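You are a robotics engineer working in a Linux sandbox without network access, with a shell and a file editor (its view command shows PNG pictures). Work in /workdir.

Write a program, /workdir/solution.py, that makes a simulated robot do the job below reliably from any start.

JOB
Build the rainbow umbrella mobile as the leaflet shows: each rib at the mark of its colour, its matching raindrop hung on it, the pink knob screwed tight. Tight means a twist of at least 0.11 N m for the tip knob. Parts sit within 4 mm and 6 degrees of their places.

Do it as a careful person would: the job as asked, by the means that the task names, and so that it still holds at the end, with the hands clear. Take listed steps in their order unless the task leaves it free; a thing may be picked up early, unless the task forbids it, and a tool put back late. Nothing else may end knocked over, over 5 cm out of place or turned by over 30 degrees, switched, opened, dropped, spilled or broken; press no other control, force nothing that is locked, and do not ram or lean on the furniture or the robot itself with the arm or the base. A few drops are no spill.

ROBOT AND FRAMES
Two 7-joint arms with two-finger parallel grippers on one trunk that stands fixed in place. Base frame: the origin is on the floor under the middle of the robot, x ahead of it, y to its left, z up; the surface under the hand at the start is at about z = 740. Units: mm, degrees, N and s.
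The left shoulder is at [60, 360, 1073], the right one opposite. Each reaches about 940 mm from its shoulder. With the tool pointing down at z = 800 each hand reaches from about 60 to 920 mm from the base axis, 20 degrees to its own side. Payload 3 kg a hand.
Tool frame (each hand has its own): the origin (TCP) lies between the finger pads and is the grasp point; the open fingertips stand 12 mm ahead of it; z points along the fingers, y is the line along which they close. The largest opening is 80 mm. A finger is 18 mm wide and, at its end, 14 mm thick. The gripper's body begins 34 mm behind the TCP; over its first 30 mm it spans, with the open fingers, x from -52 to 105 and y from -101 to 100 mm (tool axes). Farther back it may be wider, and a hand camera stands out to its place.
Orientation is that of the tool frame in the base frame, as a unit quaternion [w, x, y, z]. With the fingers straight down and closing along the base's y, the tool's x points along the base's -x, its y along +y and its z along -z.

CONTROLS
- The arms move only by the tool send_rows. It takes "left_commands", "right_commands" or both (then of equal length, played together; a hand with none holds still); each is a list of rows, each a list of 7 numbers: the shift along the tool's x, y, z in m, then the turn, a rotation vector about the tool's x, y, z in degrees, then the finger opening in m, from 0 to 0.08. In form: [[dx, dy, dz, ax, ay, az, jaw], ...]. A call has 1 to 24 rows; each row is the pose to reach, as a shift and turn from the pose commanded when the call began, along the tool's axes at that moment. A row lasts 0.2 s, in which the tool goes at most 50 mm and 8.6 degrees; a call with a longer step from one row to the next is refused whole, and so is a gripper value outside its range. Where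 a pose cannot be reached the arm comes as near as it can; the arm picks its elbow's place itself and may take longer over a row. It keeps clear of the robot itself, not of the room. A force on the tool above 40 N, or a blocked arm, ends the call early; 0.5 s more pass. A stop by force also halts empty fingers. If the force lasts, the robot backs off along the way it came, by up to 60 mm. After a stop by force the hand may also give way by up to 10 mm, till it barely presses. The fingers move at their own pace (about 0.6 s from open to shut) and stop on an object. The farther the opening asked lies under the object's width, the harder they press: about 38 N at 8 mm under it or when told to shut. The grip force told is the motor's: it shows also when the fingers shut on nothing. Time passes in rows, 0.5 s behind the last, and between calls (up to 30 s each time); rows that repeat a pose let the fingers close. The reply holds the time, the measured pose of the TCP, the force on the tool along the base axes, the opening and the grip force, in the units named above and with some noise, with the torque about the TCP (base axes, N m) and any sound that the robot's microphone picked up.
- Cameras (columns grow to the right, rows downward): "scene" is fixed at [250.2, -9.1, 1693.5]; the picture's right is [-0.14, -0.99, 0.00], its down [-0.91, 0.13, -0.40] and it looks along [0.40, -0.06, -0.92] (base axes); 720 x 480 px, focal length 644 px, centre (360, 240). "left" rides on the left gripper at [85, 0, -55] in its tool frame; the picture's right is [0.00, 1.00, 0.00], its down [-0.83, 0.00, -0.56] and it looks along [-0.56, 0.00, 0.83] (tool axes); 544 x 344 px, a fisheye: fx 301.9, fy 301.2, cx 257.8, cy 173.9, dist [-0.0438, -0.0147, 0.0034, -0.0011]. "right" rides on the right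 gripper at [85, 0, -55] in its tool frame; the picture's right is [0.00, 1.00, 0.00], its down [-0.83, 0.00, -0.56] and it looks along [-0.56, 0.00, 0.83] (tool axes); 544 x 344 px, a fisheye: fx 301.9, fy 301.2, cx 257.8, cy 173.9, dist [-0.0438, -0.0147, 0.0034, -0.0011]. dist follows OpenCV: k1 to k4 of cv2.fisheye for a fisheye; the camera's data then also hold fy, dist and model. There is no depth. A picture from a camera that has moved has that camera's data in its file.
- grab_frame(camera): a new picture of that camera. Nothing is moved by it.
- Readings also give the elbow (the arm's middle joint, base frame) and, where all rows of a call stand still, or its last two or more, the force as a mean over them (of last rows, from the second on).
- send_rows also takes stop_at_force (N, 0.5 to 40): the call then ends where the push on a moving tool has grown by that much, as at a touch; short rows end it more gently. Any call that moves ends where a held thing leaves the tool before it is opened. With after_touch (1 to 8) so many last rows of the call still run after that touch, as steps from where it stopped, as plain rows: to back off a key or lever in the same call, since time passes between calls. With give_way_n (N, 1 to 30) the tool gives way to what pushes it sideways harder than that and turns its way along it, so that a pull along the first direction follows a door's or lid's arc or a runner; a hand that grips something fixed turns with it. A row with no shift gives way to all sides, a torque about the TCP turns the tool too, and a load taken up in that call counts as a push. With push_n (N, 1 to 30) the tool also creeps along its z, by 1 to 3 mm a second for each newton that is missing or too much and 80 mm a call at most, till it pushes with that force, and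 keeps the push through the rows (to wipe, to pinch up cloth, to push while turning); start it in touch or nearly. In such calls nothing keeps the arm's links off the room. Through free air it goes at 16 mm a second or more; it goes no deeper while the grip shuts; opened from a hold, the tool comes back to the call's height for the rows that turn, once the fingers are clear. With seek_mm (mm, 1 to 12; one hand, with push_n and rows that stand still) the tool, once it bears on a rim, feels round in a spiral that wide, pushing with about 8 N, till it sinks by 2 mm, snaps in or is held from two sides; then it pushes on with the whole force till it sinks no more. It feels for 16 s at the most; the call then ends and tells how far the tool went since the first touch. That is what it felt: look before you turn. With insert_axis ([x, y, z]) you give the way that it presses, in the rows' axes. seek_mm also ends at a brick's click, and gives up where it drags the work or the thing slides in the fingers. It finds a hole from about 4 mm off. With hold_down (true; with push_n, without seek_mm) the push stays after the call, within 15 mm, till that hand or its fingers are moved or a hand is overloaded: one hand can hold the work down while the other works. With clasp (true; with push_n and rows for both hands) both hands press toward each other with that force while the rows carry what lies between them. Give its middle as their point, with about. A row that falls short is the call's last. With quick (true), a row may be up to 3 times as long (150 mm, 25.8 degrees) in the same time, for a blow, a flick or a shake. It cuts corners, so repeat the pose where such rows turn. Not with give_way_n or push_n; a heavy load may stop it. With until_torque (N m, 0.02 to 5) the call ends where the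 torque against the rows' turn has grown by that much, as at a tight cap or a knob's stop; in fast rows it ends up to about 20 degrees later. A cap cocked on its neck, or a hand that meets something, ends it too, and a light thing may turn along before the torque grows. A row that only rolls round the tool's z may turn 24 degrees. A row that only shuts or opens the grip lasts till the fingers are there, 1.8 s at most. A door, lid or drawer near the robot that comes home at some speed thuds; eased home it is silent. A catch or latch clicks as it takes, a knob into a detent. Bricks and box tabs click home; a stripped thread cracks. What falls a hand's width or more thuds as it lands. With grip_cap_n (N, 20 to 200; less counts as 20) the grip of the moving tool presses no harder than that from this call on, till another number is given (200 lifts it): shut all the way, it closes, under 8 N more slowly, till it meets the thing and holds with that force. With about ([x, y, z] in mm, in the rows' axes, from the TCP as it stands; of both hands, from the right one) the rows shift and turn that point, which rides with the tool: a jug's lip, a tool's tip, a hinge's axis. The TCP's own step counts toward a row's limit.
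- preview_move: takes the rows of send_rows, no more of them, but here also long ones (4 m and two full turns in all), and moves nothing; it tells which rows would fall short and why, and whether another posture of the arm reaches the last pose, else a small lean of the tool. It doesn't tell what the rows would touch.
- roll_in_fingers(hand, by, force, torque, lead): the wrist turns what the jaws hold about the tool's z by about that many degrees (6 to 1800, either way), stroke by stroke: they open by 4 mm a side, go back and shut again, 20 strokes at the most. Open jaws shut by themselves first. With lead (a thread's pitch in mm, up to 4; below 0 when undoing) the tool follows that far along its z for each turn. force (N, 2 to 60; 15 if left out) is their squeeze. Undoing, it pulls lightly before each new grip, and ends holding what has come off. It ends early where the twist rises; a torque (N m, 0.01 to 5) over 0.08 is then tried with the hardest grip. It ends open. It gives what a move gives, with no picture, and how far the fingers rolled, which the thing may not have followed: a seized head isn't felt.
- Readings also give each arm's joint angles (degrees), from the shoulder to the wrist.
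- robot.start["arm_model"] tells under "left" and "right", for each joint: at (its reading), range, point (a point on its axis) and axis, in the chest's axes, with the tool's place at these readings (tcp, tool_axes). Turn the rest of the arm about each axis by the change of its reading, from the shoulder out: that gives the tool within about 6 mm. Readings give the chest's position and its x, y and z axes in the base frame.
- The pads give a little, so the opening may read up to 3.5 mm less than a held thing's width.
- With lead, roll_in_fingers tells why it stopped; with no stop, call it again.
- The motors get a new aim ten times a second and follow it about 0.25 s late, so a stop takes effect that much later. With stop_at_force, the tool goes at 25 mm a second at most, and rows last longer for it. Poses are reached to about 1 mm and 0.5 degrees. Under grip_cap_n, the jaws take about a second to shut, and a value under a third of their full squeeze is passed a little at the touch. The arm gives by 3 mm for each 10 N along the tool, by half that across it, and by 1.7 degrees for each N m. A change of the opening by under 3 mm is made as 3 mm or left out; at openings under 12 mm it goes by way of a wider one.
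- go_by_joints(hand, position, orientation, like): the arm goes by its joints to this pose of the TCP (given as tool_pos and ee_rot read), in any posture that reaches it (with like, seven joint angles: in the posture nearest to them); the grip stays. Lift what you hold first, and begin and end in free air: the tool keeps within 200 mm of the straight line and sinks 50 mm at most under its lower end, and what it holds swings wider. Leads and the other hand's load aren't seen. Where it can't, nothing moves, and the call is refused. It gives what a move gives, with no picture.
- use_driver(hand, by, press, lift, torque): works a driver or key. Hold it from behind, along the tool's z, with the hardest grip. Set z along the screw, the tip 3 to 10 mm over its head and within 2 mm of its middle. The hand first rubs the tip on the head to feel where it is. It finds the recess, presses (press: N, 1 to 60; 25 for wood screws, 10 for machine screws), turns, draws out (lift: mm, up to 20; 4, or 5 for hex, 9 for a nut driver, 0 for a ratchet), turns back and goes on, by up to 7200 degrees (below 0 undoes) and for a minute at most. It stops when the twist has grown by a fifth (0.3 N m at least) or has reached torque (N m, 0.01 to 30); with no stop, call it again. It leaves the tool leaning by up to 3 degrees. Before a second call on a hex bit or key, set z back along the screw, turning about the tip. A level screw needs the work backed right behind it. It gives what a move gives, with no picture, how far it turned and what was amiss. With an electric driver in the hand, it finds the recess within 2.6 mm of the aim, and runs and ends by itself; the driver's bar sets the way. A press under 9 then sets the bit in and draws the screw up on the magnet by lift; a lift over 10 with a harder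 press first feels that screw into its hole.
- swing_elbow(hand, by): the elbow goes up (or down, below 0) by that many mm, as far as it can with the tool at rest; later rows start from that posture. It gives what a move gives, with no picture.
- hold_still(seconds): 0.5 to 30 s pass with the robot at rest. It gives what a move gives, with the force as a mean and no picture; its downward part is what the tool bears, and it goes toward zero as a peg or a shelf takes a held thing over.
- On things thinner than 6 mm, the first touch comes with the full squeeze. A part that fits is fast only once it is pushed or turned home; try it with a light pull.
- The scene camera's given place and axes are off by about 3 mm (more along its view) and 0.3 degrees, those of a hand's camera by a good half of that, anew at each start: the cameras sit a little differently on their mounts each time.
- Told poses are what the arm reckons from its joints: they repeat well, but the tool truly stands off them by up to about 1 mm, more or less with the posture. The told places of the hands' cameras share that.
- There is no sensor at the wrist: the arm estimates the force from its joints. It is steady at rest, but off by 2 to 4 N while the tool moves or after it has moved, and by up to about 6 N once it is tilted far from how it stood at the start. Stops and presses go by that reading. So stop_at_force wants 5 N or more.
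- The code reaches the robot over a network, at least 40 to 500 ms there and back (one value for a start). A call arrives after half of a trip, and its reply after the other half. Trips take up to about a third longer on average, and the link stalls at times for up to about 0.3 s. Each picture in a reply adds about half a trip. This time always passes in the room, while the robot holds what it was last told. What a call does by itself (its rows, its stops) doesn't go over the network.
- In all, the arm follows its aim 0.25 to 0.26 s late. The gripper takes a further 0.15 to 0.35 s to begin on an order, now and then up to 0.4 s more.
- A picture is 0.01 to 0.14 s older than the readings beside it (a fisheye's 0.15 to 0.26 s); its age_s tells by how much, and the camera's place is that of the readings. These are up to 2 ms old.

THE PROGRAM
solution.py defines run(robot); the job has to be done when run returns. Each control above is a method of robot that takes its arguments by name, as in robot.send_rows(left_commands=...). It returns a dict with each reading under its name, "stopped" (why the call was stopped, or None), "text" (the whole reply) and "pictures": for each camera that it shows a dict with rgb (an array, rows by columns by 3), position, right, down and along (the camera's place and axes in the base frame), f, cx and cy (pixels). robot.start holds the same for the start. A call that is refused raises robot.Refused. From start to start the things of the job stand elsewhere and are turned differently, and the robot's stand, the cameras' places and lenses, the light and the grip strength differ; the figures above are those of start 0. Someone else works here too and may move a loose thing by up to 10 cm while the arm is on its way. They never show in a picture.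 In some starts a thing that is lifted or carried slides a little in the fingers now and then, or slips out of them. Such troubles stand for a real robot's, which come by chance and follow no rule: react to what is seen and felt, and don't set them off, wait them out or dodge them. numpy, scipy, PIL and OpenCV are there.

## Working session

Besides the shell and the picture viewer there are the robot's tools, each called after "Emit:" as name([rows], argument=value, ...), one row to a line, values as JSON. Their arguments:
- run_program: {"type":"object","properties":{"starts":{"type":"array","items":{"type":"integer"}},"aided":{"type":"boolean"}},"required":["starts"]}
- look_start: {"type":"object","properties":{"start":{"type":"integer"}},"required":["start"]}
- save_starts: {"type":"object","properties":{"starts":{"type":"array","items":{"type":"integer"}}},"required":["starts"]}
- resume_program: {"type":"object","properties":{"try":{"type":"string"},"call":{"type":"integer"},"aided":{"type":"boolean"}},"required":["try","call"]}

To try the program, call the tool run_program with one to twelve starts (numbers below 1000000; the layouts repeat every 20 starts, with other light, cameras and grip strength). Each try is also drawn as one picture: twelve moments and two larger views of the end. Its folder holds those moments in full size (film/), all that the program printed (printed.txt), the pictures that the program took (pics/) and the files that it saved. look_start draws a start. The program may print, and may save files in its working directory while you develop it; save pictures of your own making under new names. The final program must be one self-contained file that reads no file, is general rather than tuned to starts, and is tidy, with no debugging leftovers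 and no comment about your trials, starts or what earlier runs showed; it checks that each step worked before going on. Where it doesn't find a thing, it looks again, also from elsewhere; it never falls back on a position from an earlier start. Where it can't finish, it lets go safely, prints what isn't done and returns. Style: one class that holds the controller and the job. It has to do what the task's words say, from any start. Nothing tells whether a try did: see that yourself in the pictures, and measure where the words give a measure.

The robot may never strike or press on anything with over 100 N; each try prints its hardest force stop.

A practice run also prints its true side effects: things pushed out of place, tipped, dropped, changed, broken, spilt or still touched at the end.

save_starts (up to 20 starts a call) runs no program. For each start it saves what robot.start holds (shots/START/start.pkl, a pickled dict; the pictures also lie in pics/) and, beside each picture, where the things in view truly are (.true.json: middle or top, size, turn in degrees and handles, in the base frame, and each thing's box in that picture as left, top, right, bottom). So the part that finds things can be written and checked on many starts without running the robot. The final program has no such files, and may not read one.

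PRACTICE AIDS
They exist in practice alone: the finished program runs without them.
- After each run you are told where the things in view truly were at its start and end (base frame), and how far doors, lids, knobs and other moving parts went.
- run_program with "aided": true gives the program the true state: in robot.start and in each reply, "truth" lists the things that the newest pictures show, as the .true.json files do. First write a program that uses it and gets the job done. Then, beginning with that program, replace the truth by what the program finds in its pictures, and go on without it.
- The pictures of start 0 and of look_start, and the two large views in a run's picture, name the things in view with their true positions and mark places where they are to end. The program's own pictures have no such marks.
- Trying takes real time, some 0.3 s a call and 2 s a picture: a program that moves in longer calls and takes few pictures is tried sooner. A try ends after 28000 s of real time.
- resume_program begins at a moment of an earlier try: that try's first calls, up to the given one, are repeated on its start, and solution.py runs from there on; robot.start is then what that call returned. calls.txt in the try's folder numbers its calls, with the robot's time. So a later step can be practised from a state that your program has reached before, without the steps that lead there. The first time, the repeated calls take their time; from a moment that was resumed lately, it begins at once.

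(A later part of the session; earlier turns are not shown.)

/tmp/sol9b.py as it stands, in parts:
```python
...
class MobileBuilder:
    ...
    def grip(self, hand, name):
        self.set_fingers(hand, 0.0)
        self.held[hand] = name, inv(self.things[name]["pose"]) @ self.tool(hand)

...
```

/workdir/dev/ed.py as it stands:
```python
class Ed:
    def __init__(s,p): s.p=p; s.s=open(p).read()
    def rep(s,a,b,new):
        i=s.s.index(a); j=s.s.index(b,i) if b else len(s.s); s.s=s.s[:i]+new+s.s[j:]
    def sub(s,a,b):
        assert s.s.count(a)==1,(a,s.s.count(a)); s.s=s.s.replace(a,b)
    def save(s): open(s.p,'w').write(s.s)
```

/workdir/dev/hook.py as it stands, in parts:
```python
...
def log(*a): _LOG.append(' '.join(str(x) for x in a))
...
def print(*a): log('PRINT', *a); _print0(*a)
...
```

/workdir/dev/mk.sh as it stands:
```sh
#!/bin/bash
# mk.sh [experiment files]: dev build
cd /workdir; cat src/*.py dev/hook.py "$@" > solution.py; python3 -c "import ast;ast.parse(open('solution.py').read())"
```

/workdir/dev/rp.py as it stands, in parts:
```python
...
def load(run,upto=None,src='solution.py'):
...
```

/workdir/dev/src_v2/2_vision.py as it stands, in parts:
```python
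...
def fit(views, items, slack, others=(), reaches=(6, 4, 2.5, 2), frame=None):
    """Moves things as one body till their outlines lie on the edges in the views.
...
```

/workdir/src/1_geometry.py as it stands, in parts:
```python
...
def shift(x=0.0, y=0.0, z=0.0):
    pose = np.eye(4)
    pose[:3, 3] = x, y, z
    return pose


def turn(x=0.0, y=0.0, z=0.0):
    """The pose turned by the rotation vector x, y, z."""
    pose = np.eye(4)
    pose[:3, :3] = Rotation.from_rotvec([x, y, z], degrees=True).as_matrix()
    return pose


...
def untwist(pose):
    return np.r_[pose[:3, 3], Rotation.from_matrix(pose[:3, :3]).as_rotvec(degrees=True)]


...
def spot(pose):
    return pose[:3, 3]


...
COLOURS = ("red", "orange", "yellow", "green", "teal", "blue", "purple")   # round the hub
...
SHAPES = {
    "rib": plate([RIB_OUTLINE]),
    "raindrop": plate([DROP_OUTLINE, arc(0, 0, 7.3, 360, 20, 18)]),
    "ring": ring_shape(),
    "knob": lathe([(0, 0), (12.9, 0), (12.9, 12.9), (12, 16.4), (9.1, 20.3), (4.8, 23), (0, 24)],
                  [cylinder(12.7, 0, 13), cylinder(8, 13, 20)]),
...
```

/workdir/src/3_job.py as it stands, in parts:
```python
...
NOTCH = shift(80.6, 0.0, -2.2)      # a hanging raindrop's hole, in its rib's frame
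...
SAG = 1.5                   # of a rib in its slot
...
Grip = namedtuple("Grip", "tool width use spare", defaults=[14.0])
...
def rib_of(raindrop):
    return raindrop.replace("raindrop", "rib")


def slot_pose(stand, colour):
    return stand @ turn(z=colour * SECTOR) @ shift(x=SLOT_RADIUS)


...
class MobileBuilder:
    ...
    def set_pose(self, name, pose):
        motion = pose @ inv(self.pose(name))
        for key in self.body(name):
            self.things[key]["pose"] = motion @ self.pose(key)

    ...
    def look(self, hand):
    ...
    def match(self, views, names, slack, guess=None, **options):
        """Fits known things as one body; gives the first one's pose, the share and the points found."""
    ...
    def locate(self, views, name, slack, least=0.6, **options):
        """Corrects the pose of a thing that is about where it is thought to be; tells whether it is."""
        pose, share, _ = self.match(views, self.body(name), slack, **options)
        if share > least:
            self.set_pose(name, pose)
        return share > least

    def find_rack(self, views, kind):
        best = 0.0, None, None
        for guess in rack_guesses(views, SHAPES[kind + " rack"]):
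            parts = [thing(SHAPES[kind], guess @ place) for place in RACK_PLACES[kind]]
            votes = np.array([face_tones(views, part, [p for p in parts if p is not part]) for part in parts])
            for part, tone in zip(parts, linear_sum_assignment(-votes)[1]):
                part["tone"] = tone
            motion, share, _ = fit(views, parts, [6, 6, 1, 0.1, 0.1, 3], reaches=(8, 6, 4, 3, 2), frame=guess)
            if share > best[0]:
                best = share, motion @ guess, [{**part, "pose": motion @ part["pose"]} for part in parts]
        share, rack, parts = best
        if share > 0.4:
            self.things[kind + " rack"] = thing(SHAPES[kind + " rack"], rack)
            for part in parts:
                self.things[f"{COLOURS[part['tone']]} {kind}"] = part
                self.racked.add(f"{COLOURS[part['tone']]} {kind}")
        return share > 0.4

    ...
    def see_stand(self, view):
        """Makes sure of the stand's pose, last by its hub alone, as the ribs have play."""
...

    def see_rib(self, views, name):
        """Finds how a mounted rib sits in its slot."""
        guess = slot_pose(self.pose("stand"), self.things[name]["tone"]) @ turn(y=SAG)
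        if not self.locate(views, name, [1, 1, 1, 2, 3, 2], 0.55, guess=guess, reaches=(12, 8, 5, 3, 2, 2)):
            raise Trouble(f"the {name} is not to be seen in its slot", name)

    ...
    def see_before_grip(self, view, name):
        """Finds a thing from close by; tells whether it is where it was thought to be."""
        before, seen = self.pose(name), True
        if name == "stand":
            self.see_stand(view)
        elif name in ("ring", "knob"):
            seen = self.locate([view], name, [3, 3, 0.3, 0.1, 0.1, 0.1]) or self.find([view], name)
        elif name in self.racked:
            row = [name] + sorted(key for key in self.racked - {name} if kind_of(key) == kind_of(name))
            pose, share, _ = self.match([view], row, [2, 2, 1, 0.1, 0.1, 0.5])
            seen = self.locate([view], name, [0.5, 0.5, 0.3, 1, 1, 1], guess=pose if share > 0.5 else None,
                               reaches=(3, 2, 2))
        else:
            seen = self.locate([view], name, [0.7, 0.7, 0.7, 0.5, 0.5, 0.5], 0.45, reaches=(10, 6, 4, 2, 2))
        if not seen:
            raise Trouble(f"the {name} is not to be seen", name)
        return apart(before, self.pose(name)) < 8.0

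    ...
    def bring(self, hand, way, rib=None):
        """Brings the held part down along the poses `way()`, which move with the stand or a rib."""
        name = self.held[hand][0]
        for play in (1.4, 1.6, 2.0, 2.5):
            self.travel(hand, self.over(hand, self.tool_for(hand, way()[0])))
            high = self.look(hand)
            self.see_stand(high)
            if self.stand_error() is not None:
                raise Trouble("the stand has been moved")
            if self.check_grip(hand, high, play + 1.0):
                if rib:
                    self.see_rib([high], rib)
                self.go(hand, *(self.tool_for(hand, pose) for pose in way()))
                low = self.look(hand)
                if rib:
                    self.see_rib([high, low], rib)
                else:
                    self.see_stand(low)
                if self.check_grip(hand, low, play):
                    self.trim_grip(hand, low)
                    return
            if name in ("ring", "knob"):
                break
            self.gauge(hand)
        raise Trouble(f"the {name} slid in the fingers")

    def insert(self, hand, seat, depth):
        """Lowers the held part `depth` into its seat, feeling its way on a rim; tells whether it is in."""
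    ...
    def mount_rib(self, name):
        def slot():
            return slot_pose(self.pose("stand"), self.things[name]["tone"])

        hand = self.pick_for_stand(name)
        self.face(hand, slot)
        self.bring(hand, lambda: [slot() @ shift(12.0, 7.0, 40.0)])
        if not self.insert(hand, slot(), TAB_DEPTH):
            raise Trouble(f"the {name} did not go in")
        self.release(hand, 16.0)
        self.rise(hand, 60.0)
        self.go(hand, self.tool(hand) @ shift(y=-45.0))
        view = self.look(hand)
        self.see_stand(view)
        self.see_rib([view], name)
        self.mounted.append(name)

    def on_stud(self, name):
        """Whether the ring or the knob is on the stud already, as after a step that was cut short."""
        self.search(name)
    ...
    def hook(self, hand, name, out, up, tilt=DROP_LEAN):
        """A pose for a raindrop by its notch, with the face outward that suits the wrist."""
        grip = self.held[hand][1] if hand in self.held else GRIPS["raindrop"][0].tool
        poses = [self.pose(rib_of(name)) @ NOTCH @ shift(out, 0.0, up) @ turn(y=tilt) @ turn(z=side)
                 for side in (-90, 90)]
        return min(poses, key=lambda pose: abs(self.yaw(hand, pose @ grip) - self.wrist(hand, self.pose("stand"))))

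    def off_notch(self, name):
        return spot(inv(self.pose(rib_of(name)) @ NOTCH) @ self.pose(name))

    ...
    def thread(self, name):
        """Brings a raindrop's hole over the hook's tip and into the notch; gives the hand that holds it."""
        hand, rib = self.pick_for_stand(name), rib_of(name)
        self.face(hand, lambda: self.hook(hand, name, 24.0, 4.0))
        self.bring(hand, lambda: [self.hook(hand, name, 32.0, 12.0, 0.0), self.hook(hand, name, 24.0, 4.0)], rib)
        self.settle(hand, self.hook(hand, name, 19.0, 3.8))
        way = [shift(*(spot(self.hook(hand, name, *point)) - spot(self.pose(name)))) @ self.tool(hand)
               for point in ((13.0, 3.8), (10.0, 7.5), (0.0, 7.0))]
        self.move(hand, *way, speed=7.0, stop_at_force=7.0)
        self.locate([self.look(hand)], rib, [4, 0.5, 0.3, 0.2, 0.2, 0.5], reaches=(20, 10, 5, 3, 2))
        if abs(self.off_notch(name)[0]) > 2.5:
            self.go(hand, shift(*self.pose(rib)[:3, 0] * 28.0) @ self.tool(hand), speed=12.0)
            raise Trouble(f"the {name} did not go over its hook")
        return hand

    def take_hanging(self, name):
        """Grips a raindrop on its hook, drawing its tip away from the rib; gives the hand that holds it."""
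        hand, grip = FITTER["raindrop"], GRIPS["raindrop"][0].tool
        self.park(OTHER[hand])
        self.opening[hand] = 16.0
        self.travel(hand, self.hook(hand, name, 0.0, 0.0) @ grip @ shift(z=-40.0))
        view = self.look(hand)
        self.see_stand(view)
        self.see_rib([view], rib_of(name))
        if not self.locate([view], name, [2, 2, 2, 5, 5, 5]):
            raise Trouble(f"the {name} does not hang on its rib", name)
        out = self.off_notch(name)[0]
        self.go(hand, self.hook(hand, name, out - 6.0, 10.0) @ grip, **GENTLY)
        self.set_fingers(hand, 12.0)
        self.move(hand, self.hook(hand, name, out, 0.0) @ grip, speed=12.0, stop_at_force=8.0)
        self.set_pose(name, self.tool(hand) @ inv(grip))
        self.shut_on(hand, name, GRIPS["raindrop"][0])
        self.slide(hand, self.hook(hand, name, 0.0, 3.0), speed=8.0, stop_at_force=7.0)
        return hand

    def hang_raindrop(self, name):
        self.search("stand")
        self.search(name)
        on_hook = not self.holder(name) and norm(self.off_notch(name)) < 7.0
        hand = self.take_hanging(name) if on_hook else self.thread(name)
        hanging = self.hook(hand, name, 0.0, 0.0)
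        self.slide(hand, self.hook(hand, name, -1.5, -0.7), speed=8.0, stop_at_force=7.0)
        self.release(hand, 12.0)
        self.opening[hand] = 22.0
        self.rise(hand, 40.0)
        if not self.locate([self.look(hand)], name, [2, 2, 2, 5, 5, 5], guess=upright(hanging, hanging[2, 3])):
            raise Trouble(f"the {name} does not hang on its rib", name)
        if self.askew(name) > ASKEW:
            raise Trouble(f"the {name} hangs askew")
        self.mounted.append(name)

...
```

View /workdir/v/a.png

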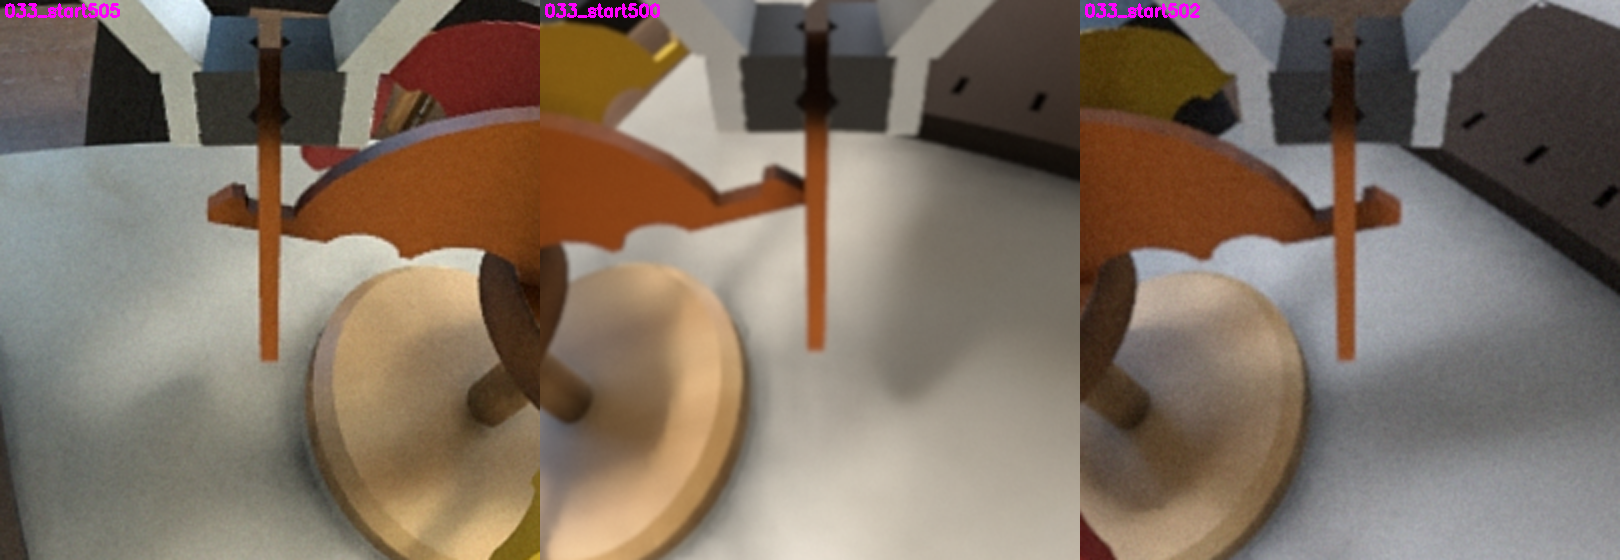

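```bash
cd /workdir && cat > dev/off.py <<'E'
"""offline: state of a builder just before a recorded call, with the picture of that call"""
import pickle,sys,glob,re
import numpy as np
G={}
exec(''.join(open(f).read() for f in sorted(glob.glob('/workdir/src/*.py'))),G)
globals().update({k:v for k,v in G.items() if not k.startswith('__')})
np.set_printoptions(suppress=True,linewidth=200,precision=2)
class Run:
    def __init__(s,run):
        s.rec=pickle.load(open(f'/workdir/runs/{run}/rec.pkl','rb')); s.st=pickle.load(open(f'/workdir/runs/{run}/states.pkl','rb'))
        s.log=open(f'/workdir/runs/{run}/log.txt').read().split('\n')
    def at(s,call):
        import copy
        class R:
            start=s.rec[0][2]; Refused=RuntimeError
            def grab_frame(r,camera): return s.rec[call][2]
        b=MobileBuilder(R()); d=copy.deepcopy(s.st[call-1]); vars(b).update(d); b.grip={h:Grip(*g) for h,g in b.grip.items()}
        for t in b.things.values(): t['shape']=SHAPES[t['shape']]
        for r in s.rec[:call]: b.readings.update(r[2])
        return b,b.look(s.rec[call][1]['camera'])
E
cat > /tmp/t.py <<'E'
import sys; sys.path.insert(0,'dev')
from off import *
out=[]
for d in sorted(glob.glob('runs/033_*')):
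    R=Run(d[5:]); L=R.log; step=None
    for i,l in enumerate(L):
        if l.startswith('====='): step=l
        if step and 'hang_raindrop' in step and 'picture' in l and "'stop_at_force': 7.0" in ' '.join(L[i-3:i]) and L[i+1].startswith('   fit') and ' rib ' in L[i+1] and 'x1 v1' in L[i+1]:
            n=int(l[1:].split()[0]); b,v=R.at(n); name=b.held[v['hand']][0]; rib=rib_of(name)
            ms=[b.match([v],[rib],[2,0.5,0.3,0.2,0.2,0.5],b.pose(rib)@shift(x=-p),reaches=(8,5,3,2)) for p in (0,3,6,9,12)]
            pose,share,found=max(ms,key=lambda m:m[2])
            b.set_pose(rib,pose)
            out.append((share,found,d[-3:],name,b.off_notch(name),[m[2] for m in ms]))
out.sort(key=lambda o:o[0])
for o in out[:8]: print(*o)
print(np.sort([o[4][0] for o in out]))
E
time python3 /tmp/t.py
```

```text
0.5531914893617021 78 502 orange raindrop [0.14 0.04 7.32] [np.int64(78), np.int64(77), np.int64(43), np.int64(39), np.int64(28)]
0.6454545454545455 71 500 orange raindrop [16.02 -3.45  5.99] [np.int64(18), np.int64(33), np.int64(52), np.int64(71), np.int64(70)]
0.6739130434782609 93 500 orange raindrop [ 0.45 -0.38  7.29] [np.int64(93), np.int64(93), np.int64(93), np.int64(22), np.int64(24)]
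0.6946564885496184 91 506 red raindrop [0.52 0.62 7.44] [np.int64(91), np.int64(91), np.int64(55), np.int64(54), np.int64(29)]
0.6976744186046512 90 505 orange raindrop [-0.76 -0.14  7.16] [np.int64(90), np.int64(31), np.int64(25), np.int64(27), np.int64(24)]
0.7142857142857143 95 502 red raindrop [ 1.1  -0.17  7.17] [np.int64(95), np.int64(95), np.int64(95), np.int64(27), np.int64(17)]
0.7313432835820896 98 504 orange raindrop [-0.02 -0.34  6.21] [np.int64(95), np.int64(95), np.int64(95), np.int64(15), np.int64(98)]
0.7364341085271318 95 509 orange raindrop [0.24 0.   7.6 ] [np.int64(95), np.int64(45), np.int64(46), np.int64(25), np.int64(33)]
[-1.31 -0.88 -0.76 -0.75 -0.49 -0.45 -0.44 -0.36 -0.36 -0.26 -0.25 -0.2  -0.11 -0.09 -0.06 -0.04 -0.03 -0.02  0.04  0.05  0.12  0.14  0.15  0.16  0.19  0.2   0.21  0.23  0.24  0.25  0.25  0.3   0.31
  0.32  0.38  0.39  0.39  0.43  0.45  0.48  0.5   0.52  0.53  0.53  0.55  0.55  0.56  0.57  0.57  0.61  0.66  0.69  0.7   0.72  0.73  0.73  0.73  0.83  0.91  0.97  0.97  1.08  1.09  1.1   1.12  1.21
  1.22  1.33  1.73  1.92 16.02]
real	0m11.354s
user	0m8.001s
sys	0m1.911s
```

```bash
cd /workdir && cat > /tmp/e.py <<'E'
import sys; sys.path.insert(0,'dev')
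from ed import Ed
e=Ed('src/3_job.py')
e.sub('''        self.locate([self.look(hand)], rib, [4, 0.5, 0.3, 0.2, 0.2, 0.5], reaches=(20, 10, 5, 3, 2))
        if abs(self.off_notch(name)[0]) > 2.5:
''','''        view = self.look(hand)
        matches = [self.match([view], [rib], [2, 0.5, 0.3, 0.2, 0.2, 0.5], self.pose(rib) @ shift(x=-pushed),
                              reaches=(8, 5, 3, 2)) for pushed in (0, 3, 6, 9, 12)]
        pose, share, _ = max(matches, key=lambda match: match[2])
        self.set_pose(rib, pose)
        if share < 0.35 or abs(self.off_notch(name)[0]) > 2.5:
''')
e.sub('''        """Finds how a mounted rib sits in its slot."""
        guess = slot_pose(self.pose("stand"), self.things[name]["tone"]) @ turn(y=SAG)
        if not self.locate(views, name, [1, 1, 1, 2, 3, 2], 0.55, guess=guess, reaches=(12, 8, 5, 3, 2, 2)):
''','''        """Finds how a mounted rib sits in its slot; under the knob it can only give sideways."""
        guess = slot_pose(self.pose("stand"), self.things[name]["tone"]) @ turn(y=SAG)
        slack = [1, 1, 0.1, 2, 0.15, 2] if "knob" in self.mounted else [1, 1, 1, 2, 3, 2]
        if not self.locate(views, name, slack, 0.55, guess=guess, reaches=(12, 8, 5, 3, 2, 2)):
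''')
e.sub('''fit(views, parts, [6, 6, 1, 0.1, 0.1, 3], reaches''','''fit(views, parts, [6, 6, 0.01, 0.1, 0.1, 3], reaches''')
e.sub('''            pose, share, _ = self.match([view], row, [2, 2, 1, 0.1, 0.1, 0.5])
            seen = self.locate([view], name, [0.5, 0.5, 0.3, 1, 1, 1], guess=pose if share > 0.5 else None,
                               reaches=(3, 2, 2))
''','''            pose, share, _ = self.match([view], row, [2, 2, 0.1, 0.1, 0.1, 0.5], reaches=(12, 8, 4, 2.5, 2))
            for key in row * (share > 0.5):
                self.set_pose(key, pose @ inv(before) @ self.pose(key))
            seen = self.locate([view], name, [0.5, 0.5, 0.3, 1, 1, 1], reaches=(3, 2, 2))
''')
e.sub('''self.hook(hand, name, -1.5, -0.7)''','''self.hook(hand, name, -0.8, -0.7)''')
e.save()
E
python3 /tmp/e.py
cat > /tmp/t.py <<'E'
import sys; sys.path.insert(0,'dev')
from off import *
# see_rib in the hanging stage with the new prior; racked looks
out=[];out2=[]
for d in sorted(glob.glob('runs/033_*')):
    R=Run(d[5:]); L=R.log; step=None
    for i,l in enumerate(L):
        if l.startswith('====='): step=l
        if not (step and 'picture' in l and L[i+1].startswith('   fit')): continue
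        n=int(l[1:].split()[0])
        if 'hang_raindrop' in step and ' rib ' in L[i+1] and 'x1 v2' in L[i+1]:
            b,v=R.at(n); _,v0=R.at(n-2) if R.rec[n-2][0]=='grab_frame' else R.at(n-3)
            if v['hand'] not in b.held: continue
            rib=rib_of(b.held[v['hand']][0])
            guess = slot_pose(b.pose("stand"), b.things[rib]["tone"]) @ turn(y=SAG)
            r=[]
            for sl in ([1, 1, 1, 2, 3, 2],[1, 1, 0.1, 2, 0.15, 2]):
                p,s,f=b.match([v0,v],[rib],sl,guess,reaches=(12,8,5,3,2,2)); r+=[s,*spot(inv(guess@NOTCH)@p@NOTCH)]
            out.append(r)
        m=re.match(r'   fit\d+ (rib|raindrop) (\d) x(\d) v1',L[i+1])
        if m and re.match(r'   fit\d+ (rib|raindrop) \d x1 v1',L[i+2]):
            b,v=R.at(n); name=COLOURS[int(m.group(2))]+' '+m.group(1)
            if name in b.racked and not b.held:
                p0=b.pose(name)
                try: b.see_before_grip(v,name); ok=1
                except Trouble: ok=0
                new=R.st[n]['things'][name]['pose']
                out2.append((ok,d[-3:],name,untwist(inv(p0)@b.pose(name)),untwist(inv(new)@b.pose(name))))
out=np.array(out); print(len(out)); print(out.mean(0)); print(out.std(0)); print(out.min(0)); print(out.max(0))
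print(len(out2),sum(o[0] for o in out2))
for o in sorted(out2,key=lambda o:-norm(o[4][:3]))[:8]: print(*o)
E
time python3 /tmp/t.py
```

```text
Traceback (most recent call last):
  File "/tmp/t.py", line 25, in <module>
    try: b.see_before_grip(v,name); ok=1
         ~~~~~~~~~~~~~~~~~^^^^^^^^
  File "<string>", line 1192, in see_before_grip
TypeError: can't multiply sequence by non-int of type 'numpy.bool'

real	0m0.940s
user	0m0.875s
sys	0m0.197s
```

```bash
cd /workdir && cat > /tmp/e.py <<'E'
import sys; sys.path.insert(0,'dev')
from ed import Ed
e=Ed('src/3_job.py')
e.sub('''            for key in row * (share > 0.5):
                self.set_pose(key, pose @ inv(before) @ self.pose(key))
''','''            if share > 0.5:
                for key in row:
                    self.set_pose(key, pose @ inv(before) @ self.pose(key))
''')
e.save()
E
python3 /tmp/e.py; time python3 /tmp/t.py
```

```text
78
[ 0.9  -0.63 -0.15 -0.2   0.85 -0.61 -0.26 -0.06]
[0.07 0.61 0.88 0.94 0.11 0.5  0.79 0.15]
[ 0.71 -2.2  -2.02 -3.57  0.4  -1.45 -2.09 -0.34]
[0.99 1.   2.54 1.84 0.99 1.05 1.95 0.27]
140 140
1 500 yellow raindrop [ 0.24  0.58 -0.01  0.24 -0.05  0.04] [-0.16 -0.01  3.91  0.06 -0.06 -0.39]
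1 508 purple raindrop [ 0.55 -3.63  0.   -0.02  0.01 -0.19] [ 0.55 -3.63  0.   -0.02  0.01 -0.19]
1 508 teal raindrop [ 0.65 -3.44  0.01  0.12  0.    0.36] [ 0.34 -0.08 -3.61 -0.05  0.21  0.45]
1 500 orange raindrop [ 0.79  0.95 -0.02  0.02  0.02  0.32] [ 1.03  0.01  3.44  0.05  0.14 -0.  ]
1 500 red raindrop [ 0.89  0.93 -0.02  0.15 -0.07  0.93] [ 0.74 -0.04  3.47  0.    0.08 -0.19]
1 508 blue raindrop [ 0.01 -3.5   0.02  0.26 -0.06 -0.74] [ 0.01 -3.5   0.02  0.26 -0.06 -0.74]
1 500 teal raindrop [-0.22  0.37 -0.   -0.1  -0.05 -0.24] [-0.1   0.09  3.34  0.06 -0.02 -0.45]
1 500 green raindrop [ 0.49  0.6  -0.02  0.32 -0.04  0.78] [ 0.17 -0.01  3.27  0.14 -0.15  0.09]
real	0m21.860s
user	0m20.743s
sys	0m1.181s
```

```bash
cd /workdir && cat > /tmp/t.py <<'E'
import sys; sys.path.insert(0,'dev')
from off import *
out=[]
for d in sorted(glob.glob('runs/033_*')):
    R=Run(d[5:]); L=R.log; step=None
    for i,l in enumerate(L):
        if l.startswith('====='): step=l
        if not (step and 'picture' in l and L[i+1].startswith('   fit')): continue
        n=int(l[1:].split()[0])
        if 'hang_raindrop' in step and ' rib ' in L[i+1] and 'x1 v2' in L[i+1]:
            b,v=R.at(n); _,v0=R.at(n-2) if R.rec[n-2][0]=='grab_frame' else R.at(n-3)
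            if v['hand'] not in b.held: continue
            rib=rib_of(b.held[v['hand']][0])
            guess = slot_pose(b.pose("stand"), b.things[rib]["tone"]) @ turn(y=SAG)
            r=[]
            for sl in ([1, 1, 1, 2, 3, 2],[1, 1, 0.1, 2, 0.15, 2],[1, 1, 0.2, 2, 0.25, 2]):
                p,s,f=b.match([v0,v],[rib],sl,guess,reaches=(12,8,5,3,2,2)); r+=[s,*spot(inv(guess@NOTCH)@p@NOTCH)]
            p,s,f=b.match([v],[rib],[1, 1, 0.1, 2, 0.15, 2],guess,reaches=(12,8,5,3,2,2)); r+=[s,*spot(inv(guess@NOTCH)@p@NOTCH)]
            print(d[-3:],n,rib[:4],np.array(r))
E
time python3 /tmp/t.py
```

```text
500 260 red  [ 0.83 -1.97  1.26 -1.37  0.77 -1.41  0.29 -0.2   0.84 -1.6   0.6  -0.57  0.9  -1.3  -0.13  0.02]
500 274 red  [ 0.92 -0.47 -0.37  0.81  0.93 -0.68  0.08  0.11  0.93 -0.59 -0.07  0.39  0.95 -0.9   0.29  0.04]
500 293 oran [ 0.71 -0.77  1.24 -3.57  0.4   1.05 -2.09 -0.09  0.39  0.96 -1.89 -0.27  0.7   1.06 -2.12 -0.09]
500 387 oran [ 0.75 -0.58 -1.65  0.57  0.76 -0.77 -1.3   0.11  0.77 -0.71 -1.41  0.25  0.75 -0.84 -1.13  0.02]
500 408 yell [ 0.93 -0.1  -1.06  0.5   0.96 -0.27 -1.37  0.09  0.96 -0.2  -1.24  0.26  0.93 -0.26 -1.51  0.02]
500 430 gree [ 0.87  0.23 -0.68  0.49  0.88  0.1  -0.92  0.08  0.87  0.13 -0.86  0.18  0.85  0.06 -1.14 -0.01]
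500 451 teal [ 0.86 -1.06 -2.02 -1.9   0.62 -1.11 -1.17 -0.16  0.75 -0.78 -1.51 -1.08  0.73  0.11 -0.37 -0.02]
500 473 blue [ 0.92 -0.61  0.09  0.18  0.93 -0.65 -0.01  0.03  0.91 -0.65  0.01  0.07  0.94 -0.55 -0.04  0.01]
500 513 purp [ 0.91 -0.98  1.58  0.36  0.93 -1.08  1.74  0.04  0.92 -1.07  1.72  0.07  0.88 -1.03  1.82  0.02]
501 325 red  [0.96 0.05 0.14 0.19 0.96 0.01 0.26 0.04 0.96 0.01 0.24 0.07 0.97 0.03 0.35 0.  ]
501 346 oran [ 0.81 -0.5   0.99 -0.29  0.79 -0.46  0.85 -0.09  0.8  -0.49  0.94 -0.2   0.78 -0.27  0.75 -0.  ]
501 365 yell [ 0.89 -0.41  0.1   0.95  0.87 -0.76 -0.44  0.13  0.88 -0.7  -0.34  0.29  0.81 -0.8  -0.78  0.02]
501 400 gree [ 0.89 -1.63 -1.23 -1.3   0.71 -1.16 -0.5  -0.22  0.79 -1.44 -0.94 -0.79  0.78 -0.9  -0.08  0.02]
501 419 teal [ 0.93 -1.35 -0.66 -1.73  0.72 -1.21  0.38 -0.2   0.84 -1.17 -0.25 -1.09  0.8  -0.31  0.93 -0.03]
501 438 blue [ 0.96 -0.85 -1.15 -0.69  0.91 -0.77 -0.84 -0.24  0.94 -0.83 -1.09 -0.56  0.91 -0.36 -0.52 -0.01]
501 457 purp [ 0.89 -0.6   0.18 -0.37  0.87 -0.53  0.08 -0.15  0.87 -0.56  0.18 -0.31  0.75 -0.03 -0.15 -0.01]
502 320 oran [ 0.71 -0.02 -0.48  0.17  0.72 -0.08 -0.38  0.04  0.72 -0.06 -0.42  0.08  0.69 -0.1  -0.28 -0.02]
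502 413 yell [ 0.87  0.17 -0.29  1.12  0.89 -0.27 -1.09  0.13  0.88 -0.16 -0.91  0.35  0.89 -0.32 -1.34  0.01]
502 445 gree [ 0.88 -0.53 -0.67  0.69  0.88 -0.82 -1.13  0.09  0.88 -0.79 -1.06  0.19  0.84 -0.85 -1.31  0.01]
502 503 teal [ 0.94 -0.97 -1.08  0.12  0.92 -0.99 -1.19 -0.01  0.92 -0.98 -1.19 -0.02  0.91 -0.83 -1.18 -0.  ]
502 568 red  [ 0.83 -1.1   0.04 -0.32  0.81 -1.06 -0.05 -0.09  0.82 -1.12  0.03 -0.23  0.8  -0.99 -0.15  0.02]
502 607 blue [ 0.93  0.1  -0.52  0.42  0.94  0.   -0.29  0.07  0.93  0.02 -0.35  0.15  0.88  0.01 -0.07 -0.02]
502 628 purp [ 0.9  -0.24  0.25 -0.12  0.9  -0.21  0.18 -0.02  0.91 -0.22  0.19 -0.04  0.87 -0.14  0.18 -0.03]
503 288 red  [ 0.9  -0.72  0.37 -0.97  0.88 -0.52 -0.14 -0.24  0.9  -0.63  0.16 -0.63  0.82 -0.2  -0.45 -0.02]
503 307 oran [ 0.88  1.   -0.5  -0.43  0.84  0.99 -0.26 -0.12  0.85  0.95 -0.42 -0.3   0.86  1.18 -0.17 -0.07]
503 329 yell [ 0.99 -1.08  0.71 -0.31  0.9  -1.06  0.84 -0.17  0.94 -1.14  0.68 -0.37  0.88 -0.86  0.97 -0.01]
503 348 gree [ 0.84  0.2  -0.1   1.03  0.84 -0.24 -0.66  0.18  0.84 -0.17 -0.54  0.39  0.84 -0.32 -1.1   0.01]
503 368 teal [ 0.96 -1.11 -1.14 -0.28  0.85 -1.24 -1.   -0.11  0.89 -1.26 -1.19 -0.34  0.82 -0.83 -0.88  0.02]
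503 387 blue [ 0.91 -1.6   0.16 -1.18  0.76 -1.32 -0.52 -0.23  0.84 -1.34 -0.15 -0.75  0.82 -0.78 -0.97 -0.01]
503 406 purp [ 0.96 -1.35  2.27 -0.59  0.82 -1.39  1.95 -0.14  0.84 -1.43  2.11 -0.38  0.81 -1.01  1.79  0.01]
504 283 red  [ 0.94 -0.16  0.38  1.21  0.89 -0.65 -0.33  0.23  0.89 -0.54 -0.15  0.51  0.84 -0.82 -0.76  0.02]
504 304 oran [ 0.79 -0.86 -0.04 -0.66  0.72 -0.72 -0.29 -0.2   0.75 -0.87 -0.04 -0.54  0.78 -0.55 -0.57 -0.  ]
504 325 yell [ 0.96 -0.48 -0.36 -0.14  0.96 -0.49 -0.38 -0.1   0.96 -0.52 -0.31 -0.2   0.96 -0.35 -0.48 -0.01]
504 347 gree [ 0.94  0.4  -0.88  0.44  0.87  0.11 -0.53  0.05  0.91  0.15 -0.56  0.09  0.84  0.2  -0.33 -0.02]
504 369 teal [ 0.88 -0.96  0.02 -0.88  0.83 -0.75 -0.46 -0.26  0.88 -0.87 -0.16 -0.65  0.91 -0.5  -0.79 -0.03]
504 400 blue [ 0.98 -0.84 -0.23 -0.22  0.94 -0.87 -0.17 -0.14  0.95 -0.9  -0.28 -0.3   0.92 -0.66 -0.01  0.01]
504 421 purp [ 0.82 -0.63  0.42  0.01  0.81 -0.77  0.33 -0.08  0.81 -0.78  0.27 -0.16  0.79 -0.58  0.36 -0.  ]
505 262 red  [ 0.96 -0.88  0.09  0.24  0.95 -0.97 -0.06  0.03  0.95 -0.95 -0.04  0.06  0.95 -0.98 -0.1   0.02]
505 283 oran [ 0.73 -0.78 -0.02  0.3   0.69 -0.89 -0.64  0.06  0.69 -0.87 -0.6   0.11  0.64 -0.97 -0.68  0.04]
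505 303 yell [ 0.95  0.65 -0.23  0.49  0.95  0.48  0.04  0.13  0.95  0.54 -0.05  0.25  0.97  0.4   0.25 -0.01]
505 326 gree [ 0.95 -0.15 -0.62  0.26  0.94 -0.22 -0.48  0.06  0.94 -0.21 -0.52  0.12  0.92 -0.27 -0.34 -0.02]
505 346 teal [ 0.97 -0.58 -0.56 -0.75  0.96 -0.46 -0.89 -0.28  0.97 -0.54 -0.67 -0.58  0.92 -0.08 -1.22 -0.03]
505 365 blue [ 0.88 -0.05  0.    1.06  0.87 -0.47 -0.53  0.27  0.87 -0.36 -0.34  0.54  0.9  -0.6  -0.93  0.01]
505 385 purp [ 0.86 -1.21 -1.58 -2.    0.61 -0.61 -0.09 -0.18  0.7  -0.92 -0.76 -0.84  0.71 -0.32  0.04 -0.03]
506 269 red  [ 0.93 -0.88 -0.19 -0.65  0.91 -0.79 -0.48 -0.24  0.92 -0.9  -0.26 -0.52  0.89 -0.56 -0.81 -0.  ]
506 290 oran [ 0.96 -1.63 -1.   -1.51  0.78 -1.05  0.01 -0.18  0.86 -1.34 -0.52 -0.76  0.86 -0.81  0.33  0.  ]
506 310 yell [ 0.96 -1.13 -0.21 -0.75  0.88 -0.96  0.18 -0.23  0.93 -1.05 -0.09 -0.56  0.92 -0.67  0.44  0.  ]
506 331 gree [ 0.95 -1.04 -0.84 -1.    0.93 -0.78 -0.32 -0.31  0.94 -0.92 -0.64 -0.71  0.92 -0.43  0.08 -0.02]
506 351 teal [ 0.99 -0.81 -0.62 -0.76  0.95 -0.66 -0.32 -0.31  0.98 -0.76 -0.54 -0.62  0.94 -0.33  0.1  -0.01]
506 365 teal [ 0.99 -0.92 -1.11 -0.69  0.96 -0.79 -0.79 -0.25  0.99 -0.86 -1.   -0.53  0.96 -0.44 -0.44 -0.01]
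506 384 teal [ 0.99 -0.84 -1.71 -1.66  0.94 -0.32 -0.69 -0.34  0.97 -0.59 -1.27 -1.02  0.94  0.11 -0.2  -0.03]
506 405 blue [ 0.99 -0.68 -0.58 -0.44  0.99 -0.58 -0.76 -0.17  0.99 -0.62 -0.68 -0.29  0.98 -0.43 -1.01 -0.  ]
506 426 purp [ 0.97 -1.55  2.54 -1.49  0.85 -0.95  1.55 -0.23  0.93 -1.27  2.16 -0.9   0.95 -0.68  1.15  0.01]
507 292 red  [ 0.96 -0.42  0.85  0.08  0.93 -0.53  0.76 -0.04  0.94 -0.53  0.7  -0.1   0.92 -0.43  0.73 -0.01]
507 314 oran [ 0.77 -0.88  0.76 -0.61  0.73 -0.77  0.53 -0.2   0.75 -0.91  0.77 -0.51  0.73 -0.6   0.28  0.  ]
507 335 yell [ 0.97 -0.37 -0.89 -0.33  0.96 -0.29 -1.05 -0.13  0.96 -0.33 -0.97 -0.23  0.95 -0.24 -1.21 -0.03]
507 356 gree [ 0.95 -0.61 -0.73  0.65  0.94 -0.83 -0.39  0.18  0.95 -0.77 -0.5   0.33  0.92 -1.02 -0.12  0.03]
507 377 teal [ 0.95 -0.63 -0.7  -0.06  0.93 -0.66 -0.66 -0.08  0.94 -0.67 -0.63 -0.14  0.88 -0.59 -0.73 -0.  ]
507 393 teal [ 0.95 -0.64 -0.54 -0.45  0.93 -0.61 -0.69 -0.2   0.94 -0.65 -0.54 -0.41  0.86 -0.3  -0.91 -0.02]
507 429 blue [ 0.98 -0.12  0.3   0.87  0.97 -0.43 -0.15  0.2   0.98 -0.35 -0.03  0.38  0.93 -0.58 -0.53 -0.  ]
507 449 purp [ 0.9  -0.86  1.56  0.23  0.87 -1.    1.37 -0.03  0.88 -0.99  1.35 -0.06  0.78 -0.97  1.24 -0.02]
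508 262 red  [ 0.91  0.45  0.8   1.56  0.85 -0.19 -0.14  0.27  0.84 -0.06  0.1   0.63  0.86 -0.44 -0.73  0.02]
508 296 oran [ 0.72 -2.2   0.9  -1.64  0.45 -1.33 -0.31 -0.08  0.47 -1.54  0.07 -0.47  0.65 -1.21 -0.54  0.01]
508 315 yell [ 0.98 -1.34  0.31 -2.39  0.68 -0.51 -1.57 -0.17  0.82 -0.85 -0.82 -0.9   0.76 -0.19 -1.77 -0.05]
508 336 gree [ 0.91 -0.43 -0.8  -0.84  0.76 -0.4  -1.31 -0.19  0.77 -0.52 -0.94 -0.58  0.71 -0.03 -1.37 -0.05]
508 358 teal [ 0.81  0.23 -1.06  0.62  0.8  -0.02 -0.67  0.14  0.79  0.04 -0.78  0.28  0.83 -0.1  -0.44 -0.01]
508 404 blue [ 0.98 -0.3  -0.26 -0.03  0.94 -0.4  -0.29 -0.08  0.96 -0.41 -0.37 -0.18  0.92 -0.25 -0.29 -0.02]
508 447 purp [ 0.83 -0.51 -0.92 -0.48  0.76 -0.53 -0.78 -0.22  0.77 -0.61 -0.97 -0.48  0.76 -0.21 -0.56 -0.02]
508 458 purp [ 0.75  0.35 -0.29  0.7   0.75  0.14 -0.72  0.13  0.76  0.16 -0.62  0.27  0.72  0.1  -1.   -0.01]
509 287 red  [ 0.93 -0.77  0.41  1.17  0.91 -1.15 -0.17  0.18  0.91 -1.05 -0.05  0.41  0.89 -1.42 -0.58  0.04]
509 308 oran [ 0.87 -0.96 -0.98  0.73  0.85 -1.28 -1.4   0.12  0.84 -1.23 -1.32  0.24  0.6  -1.37 -1.9   0.1 ]
509 323 oran [ 0.88 -1.42 -1.08  0.38  0.83 -1.45 -1.34  0.01  0.85 -1.51 -1.34  0.02  0.77 -1.52 -1.33  0.05]
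509 338 oran [ 0.89 -0.9  -0.52  0.18  0.88 -0.97 -0.69 -0.03  0.89 -0.99 -0.71 -0.07  0.66 -0.97 -1.1   0.06]
509 360 yell [ 0.96 -0.3   1.39 -0.44  0.95 -0.17  1.14 -0.1   0.96 -0.21  1.22 -0.21  0.95 -0.01  0.99 -0.01]
509 419 gree [0.91 0.23 0.19 0.4  0.93 0.09 0.44 0.07 0.92 0.13 0.36 0.17 0.91 0.09 0.56 0.  ]
509 439 teal [ 0.89  0.57  0.34  1.84  0.78 -0.15  1.59  0.17  0.86  0.09  1.17  0.64  0.91 -0.31  1.93  0.02]
509 473 blue [ 0.97 -1.15  1.05 -0.11  0.95 -1.14  1.04 -0.09  0.95 -1.16  1.   -0.16  0.93 -1.04  1.19  0.01]
509 495 purp [ 0.94 -1.18  0.02 -0.18  0.91 -1.18  0.05 -0.11  0.9  -1.23 -0.06 -0.26  0.85 -1.07  0.19  0.01]
real	0m13.848s
user	0m13.227s
sys	0m0.793s
```

```bash
cd /workdir && cat > /tmp/e.py <<'E'
import sys; sys.path.insert(0,'dev')
from ed import Ed
e=Ed('src/3_job.py')
e.sub('def see_rib(self, views, name):','def see_rib(self, view, name):')
e.sub('if not self.locate(views, name, slack, 0.55, guess=guess, reaches=(12, 8, 5, 3, 2, 2)):','if not self.locate([view], name, slack, 0.5, guess=guess, reaches=(12, 8, 5, 3, 2, 2)):')
e.sub('self.see_rib([high], rib)','self.see_rib(high, rib)')
e.sub('self.see_rib([high, low], rib)','self.see_rib(low, rib)')
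e.sub('self.see_rib([view], name)','self.see_rib(view, name)')
e.sub('self.see_rib([view], rib_of(name))','self.see_rib(view, rib_of(name))')
e.save()
E
python3 /tmp/e.py; grep -n "see_rib" src/3_job.py
cat > /tmp/t.py <<'E'
import sys; sys.path.insert(0,'dev')
from off import *
out=[]
for d in sorted(glob.glob('runs/033_*')):
    R=Run(d[5:]); L=R.log; step=None
    for i,l in enumerate(L):
        if l.startswith('====='): step=l
        if not (step and 'picture' in l and L[i+1].startswith('   fit')): continue
        n=int(l[1:].split()[0])
        if 'hang_raindrop' in step and ' stand ' in L[i+1] and any(' rib ' in x for x in L[i+2:i+5]):
            b,v=R.at(n); rib=step.split()[2]+' rib'
            b.see_stand(v)
            guess = slot_pose(b.pose("stand"), b.things[rib]["tone"]) @ turn(y=SAG)
            p,s,f=b.match([v],[rib],[1, 1, 0.1, 2, 0.15, 2],guess,reaches=(12,8,5,3,2,2))
            out.append((s,d[-3:],n,rib,spot(inv(guess@NOTCH)@p@NOTCH)))
out.sort(key=lambda o:o[0]); print(len(out))
for o in out[:8]: print(*o)
E
time python3 /tmp/t.py; dev/L 033_start502 "===== mount_rib yellow" "===== mount_rib green" 170 | head -70
```

```text
477:    def see_rib(self, view, name):
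808:                    self.see_rib(high, rib)
812:                    self.see_rib(low, rib)
867:        self.see_rib(view, name)
978:        self.see_rib(view, rib_of(name))
82
0.7226277372262774 502 318 orange rib [-0.43 -0.5  -0.  ]
0.7372262773722628 508 294 orange rib [-0.35  0.36  0.01]
0.7664233576642335 507 312 orange rib [-0.6   0.5   0.01]
0.7769784172661871 500 291 orange rib [ 0.52 -0.07 -0.  ]
0.7841726618705036 508 356 teal rib [-0.46 -0.83  0.  ]
0.7898550724637681 500 385 orange rib [-0.71 -1.5   0.  ]
0.7898550724637681 508 445 purple rib [-0.82 -0.79  0.01]
0.7956204379562044 508 456 purple rib [-0.66 -0.57  0.01]
===== mount_rib yellow rib
#85 send l 3 p [ 532.9 -141. 960.1] F [-0.2 -2. 1.4] w 18.7 t 200.5 
#86 send l 9 p [750.7 59.1 960.5] F [-0.8 -1. 1. ] w 18.7 t 203.4 
#87 send l 5 p [749.6 59.2 857.7] F [-0.6 -1. 1.2] w 18.7 t 205.3 
#88 picture left
#89 send l 12 f8 p [755. 60.2 808.3] F [-0.7 -0.1 2.4] w 18.7 t 209.5 
#90 send l 2 p [753.3 60.1 808.2] F [-5.4 0.7 3.4] w 3.7 t 211.3 
#91 send l 4 p [752.9 60.4 833.6] F [-0.4 0.5 1. ] w 3.7 t 213.1 
#92 send l 7 p [ 753.2 60.4 1010.5] F [-0.1 -1. 1.2] w 3.4 t 215.5 
#93 send l 15 p [ 539.7 -149.9 1010.6] F [ 0.7 -1. 2. ] w 3.1 t 219.4 
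#94 picture left
 far end [-2.82 0.01 -0.25]
#95 send l 6 p [ 588.7 -16.9 1020.8] F [-1.3 -0.5 1.4] w 3.1 t 222.4 
#96 send r 18 p [ 574.1 -181.7 1095. ] F [1. 0.4 4. ] w 37.7 t 227.0 
#97 picture right
#98 send r 18 p [ 470. -456.3 1081.3] F [-0.9 0.2 1.5] w 37.7 t 232.4 
#99 picture left
 far end [ 1.22 -0. 0.16]
#100 send l 6 p [ 542.5 -151.2 1023.6] F [-1.1 -1.3 0.7] w 3.1 t 235.5 
#101 picture left
 far end [-0.05 -0. -0.01]
#102 send l 5 p [ 542.8 -151.1 933. ] F [-1.9 -0.3 1.9] w 3.1 t 238.4 
#103 picture left
 far end [-0.29 -0. -0.03]
 far end [-0.29 -0. -0.03]
#104 send l 7 f8 p [ 553.4 -141.3 912.3] F [-1.5 -2.7 0.6] w 3.1 t 241.7 
#105 send l 3 p [ 552.9 -142.3 912.1] F [-1.8 -2.5 0.7] w 3.1 t 243.3 
#106 send l 20 f7 p [ 552.9 -142.4 905.1] F [-0.3 -1.9 2.7] w 3.1 t 246.5 STOP the force on the tool changed by as much as was asked; the 
#107 send l 4 {'push_n': 10.0, 'seek_mm': 4.0, 'insert_axis': [-0.12847363552266416, 0.0026521989149186197, 0.9917093782033651]} p [ 549.1 -144.3 903.9] F [-1.1 0.3 10.9]
 text: the left tool went since the first touch: [-3.7, -1.5, -1.2]
PRINT yellow rib: the yellow rib did not go in
#108 send l 6 p [ 552.7 -143.2 928.8] F [-0.9 0.5 0.6] w 3.1 t 266.4 
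#109 send l 10 p [ 552.7 -143.2 1023.8] F [-0.8 -0.4 -0.7] w 3.1 t 269.4 
#110 send l 5 p [ 589.7 -17. 1021.4] F [ 0. -0.6 0.4] w 3.1 t 271.3 
#111 send l 3 p [ 589.8 -17.1 1020.3] F [-0.4 -0.9 1.1] w 3.1 t 273.0 
#112 send r 18 p [ 574.3 -181.2 1094.7] F [ 0. -1.4 2.2] w 37.7 t 277.6 
#113 picture right
#114 send r 18 p [ 469.2 -456.9 1080.5] F [0.8 0.4 1.9] w 37.7 t 283.0 
#115 picture left
 far end [ 1.09 -0. 0.18]
#116 send l 3 p [ 589.6 -17. 1023.8] F [-0.4 -0.3 1.7] w 3.1 t 285.8 
#117 send l 6 p [ 542.9 -150.8 1024.7] F [-0.6 1.1 1.3] w 3.1 t 288.0 
#118 picture left
 far end [-0.31 -0. -0.05]
#119 send l 5 p [ 544.6 -150.5 932.9] F [-0.7 -0.3 3.1] w 3.1 t 290.7 
#120 picture left
 far end [ 0.17 -0. 0.03]
 far end [ 0.17 -0. 0.03]
#121 send l 7 f8 p [ 553.8 -141.9 911.8] F [-1.6 -0.3 2.9] w 3.1 t 294.0 
#122 send l 20 f7 p [ 554.4 -142. 891.8] F [-0.8 0.3 4.2] w 3.1 t 298.9 
#123 send l 2 p [ 554. -142.4 890.5] F [-1. 0.4 2. ] w 16.0 t 300.8 
#124 send l 7 p [ 566.6 -140. 949. ] F [-2.4 -1.7 1.2] w 16.0 t 303.2 
#125 send l 4 p [ 574.3 -184.4 948.9] F [-0.9 -1. 1.8] w 16.0 t 305.0 
#126 picture left
===== mount_rib green rib
real	0m17.016s
user	0m16.447s
sys	0m0.727s
```

```bash
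cd /workdir && cat src/*.py > /tmp/final.py && awk 'length>115 {print FILENAME":"FNR": "length}' src/*.py; python3 - <<'E'
import ast,re,collections
src=open('/tmp/final.py').read(); t=ast.parse(src)
names=collections.Counter()
for n in ast.walk(t):
    if isinstance(n,ast.Name) and isinstance(n.ctx,ast.Load): names[n.id]+=1
    if isinstance(n,ast.Attribute) and isinstance(n.ctx,ast.Load): names[n.attr]+=1
for n in ast.walk(t):
    if isinstance(n,(ast.FunctionDef,ast.ClassDef)) and not names[n.name]: print('unused def',n.name)
    if isinstance(n,ast.FunctionDef):
        loads={m.id for m in ast.walk(n) if isinstance(m,ast.Name) and isinstance(m.ctx,ast.Load)}
        for m in ast.walk(n):
            if isinstance(m,ast.Name) and isinstance(m.ctx,ast.Store) and m.id not in loads and m.id!='_': print('unused local',n.name,m.id)
        for a in n.args.args:
            if a.arg not in loads and a.arg not in('_','self'): print('unused arg',n.name,a.arg)
for n in t.body:
    if isinstance(n,ast.Assign):
        for m in ast.walk(n.targets[0]):
            if isinstance(m,ast.Name) and not names[m.id]: print('unused const',m.id)
    if isinstance(n,(ast.Import,ast.ImportFrom)):
        for a in n.names:
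            if not names[a.asname or a.name]: print('unused import',a.name)
for m in ast.walk(t):
    if isinstance(m,ast.Attribute) and isinstance(m.ctx,ast.Store) and not names[m.attr]: print('unused attr',m.attr)
E
```

```text
src/2_vision.py:314: 118
src/3_job.py:112: 116
src/3_job.py:135: 120
src/3_job.py:413: 116
src/3_job.py:569: 119
src/3_job.py:579: 117
src/3_job.py:788: 120
src/3_job.py:885: 119
```

```bash
cd /workdir && dev/mk.sh && df -h /workdir | tail -1 && du -sh runs
```

```text
/dev/vda        252G   11G   71G  13% /
8.7G	runs
```

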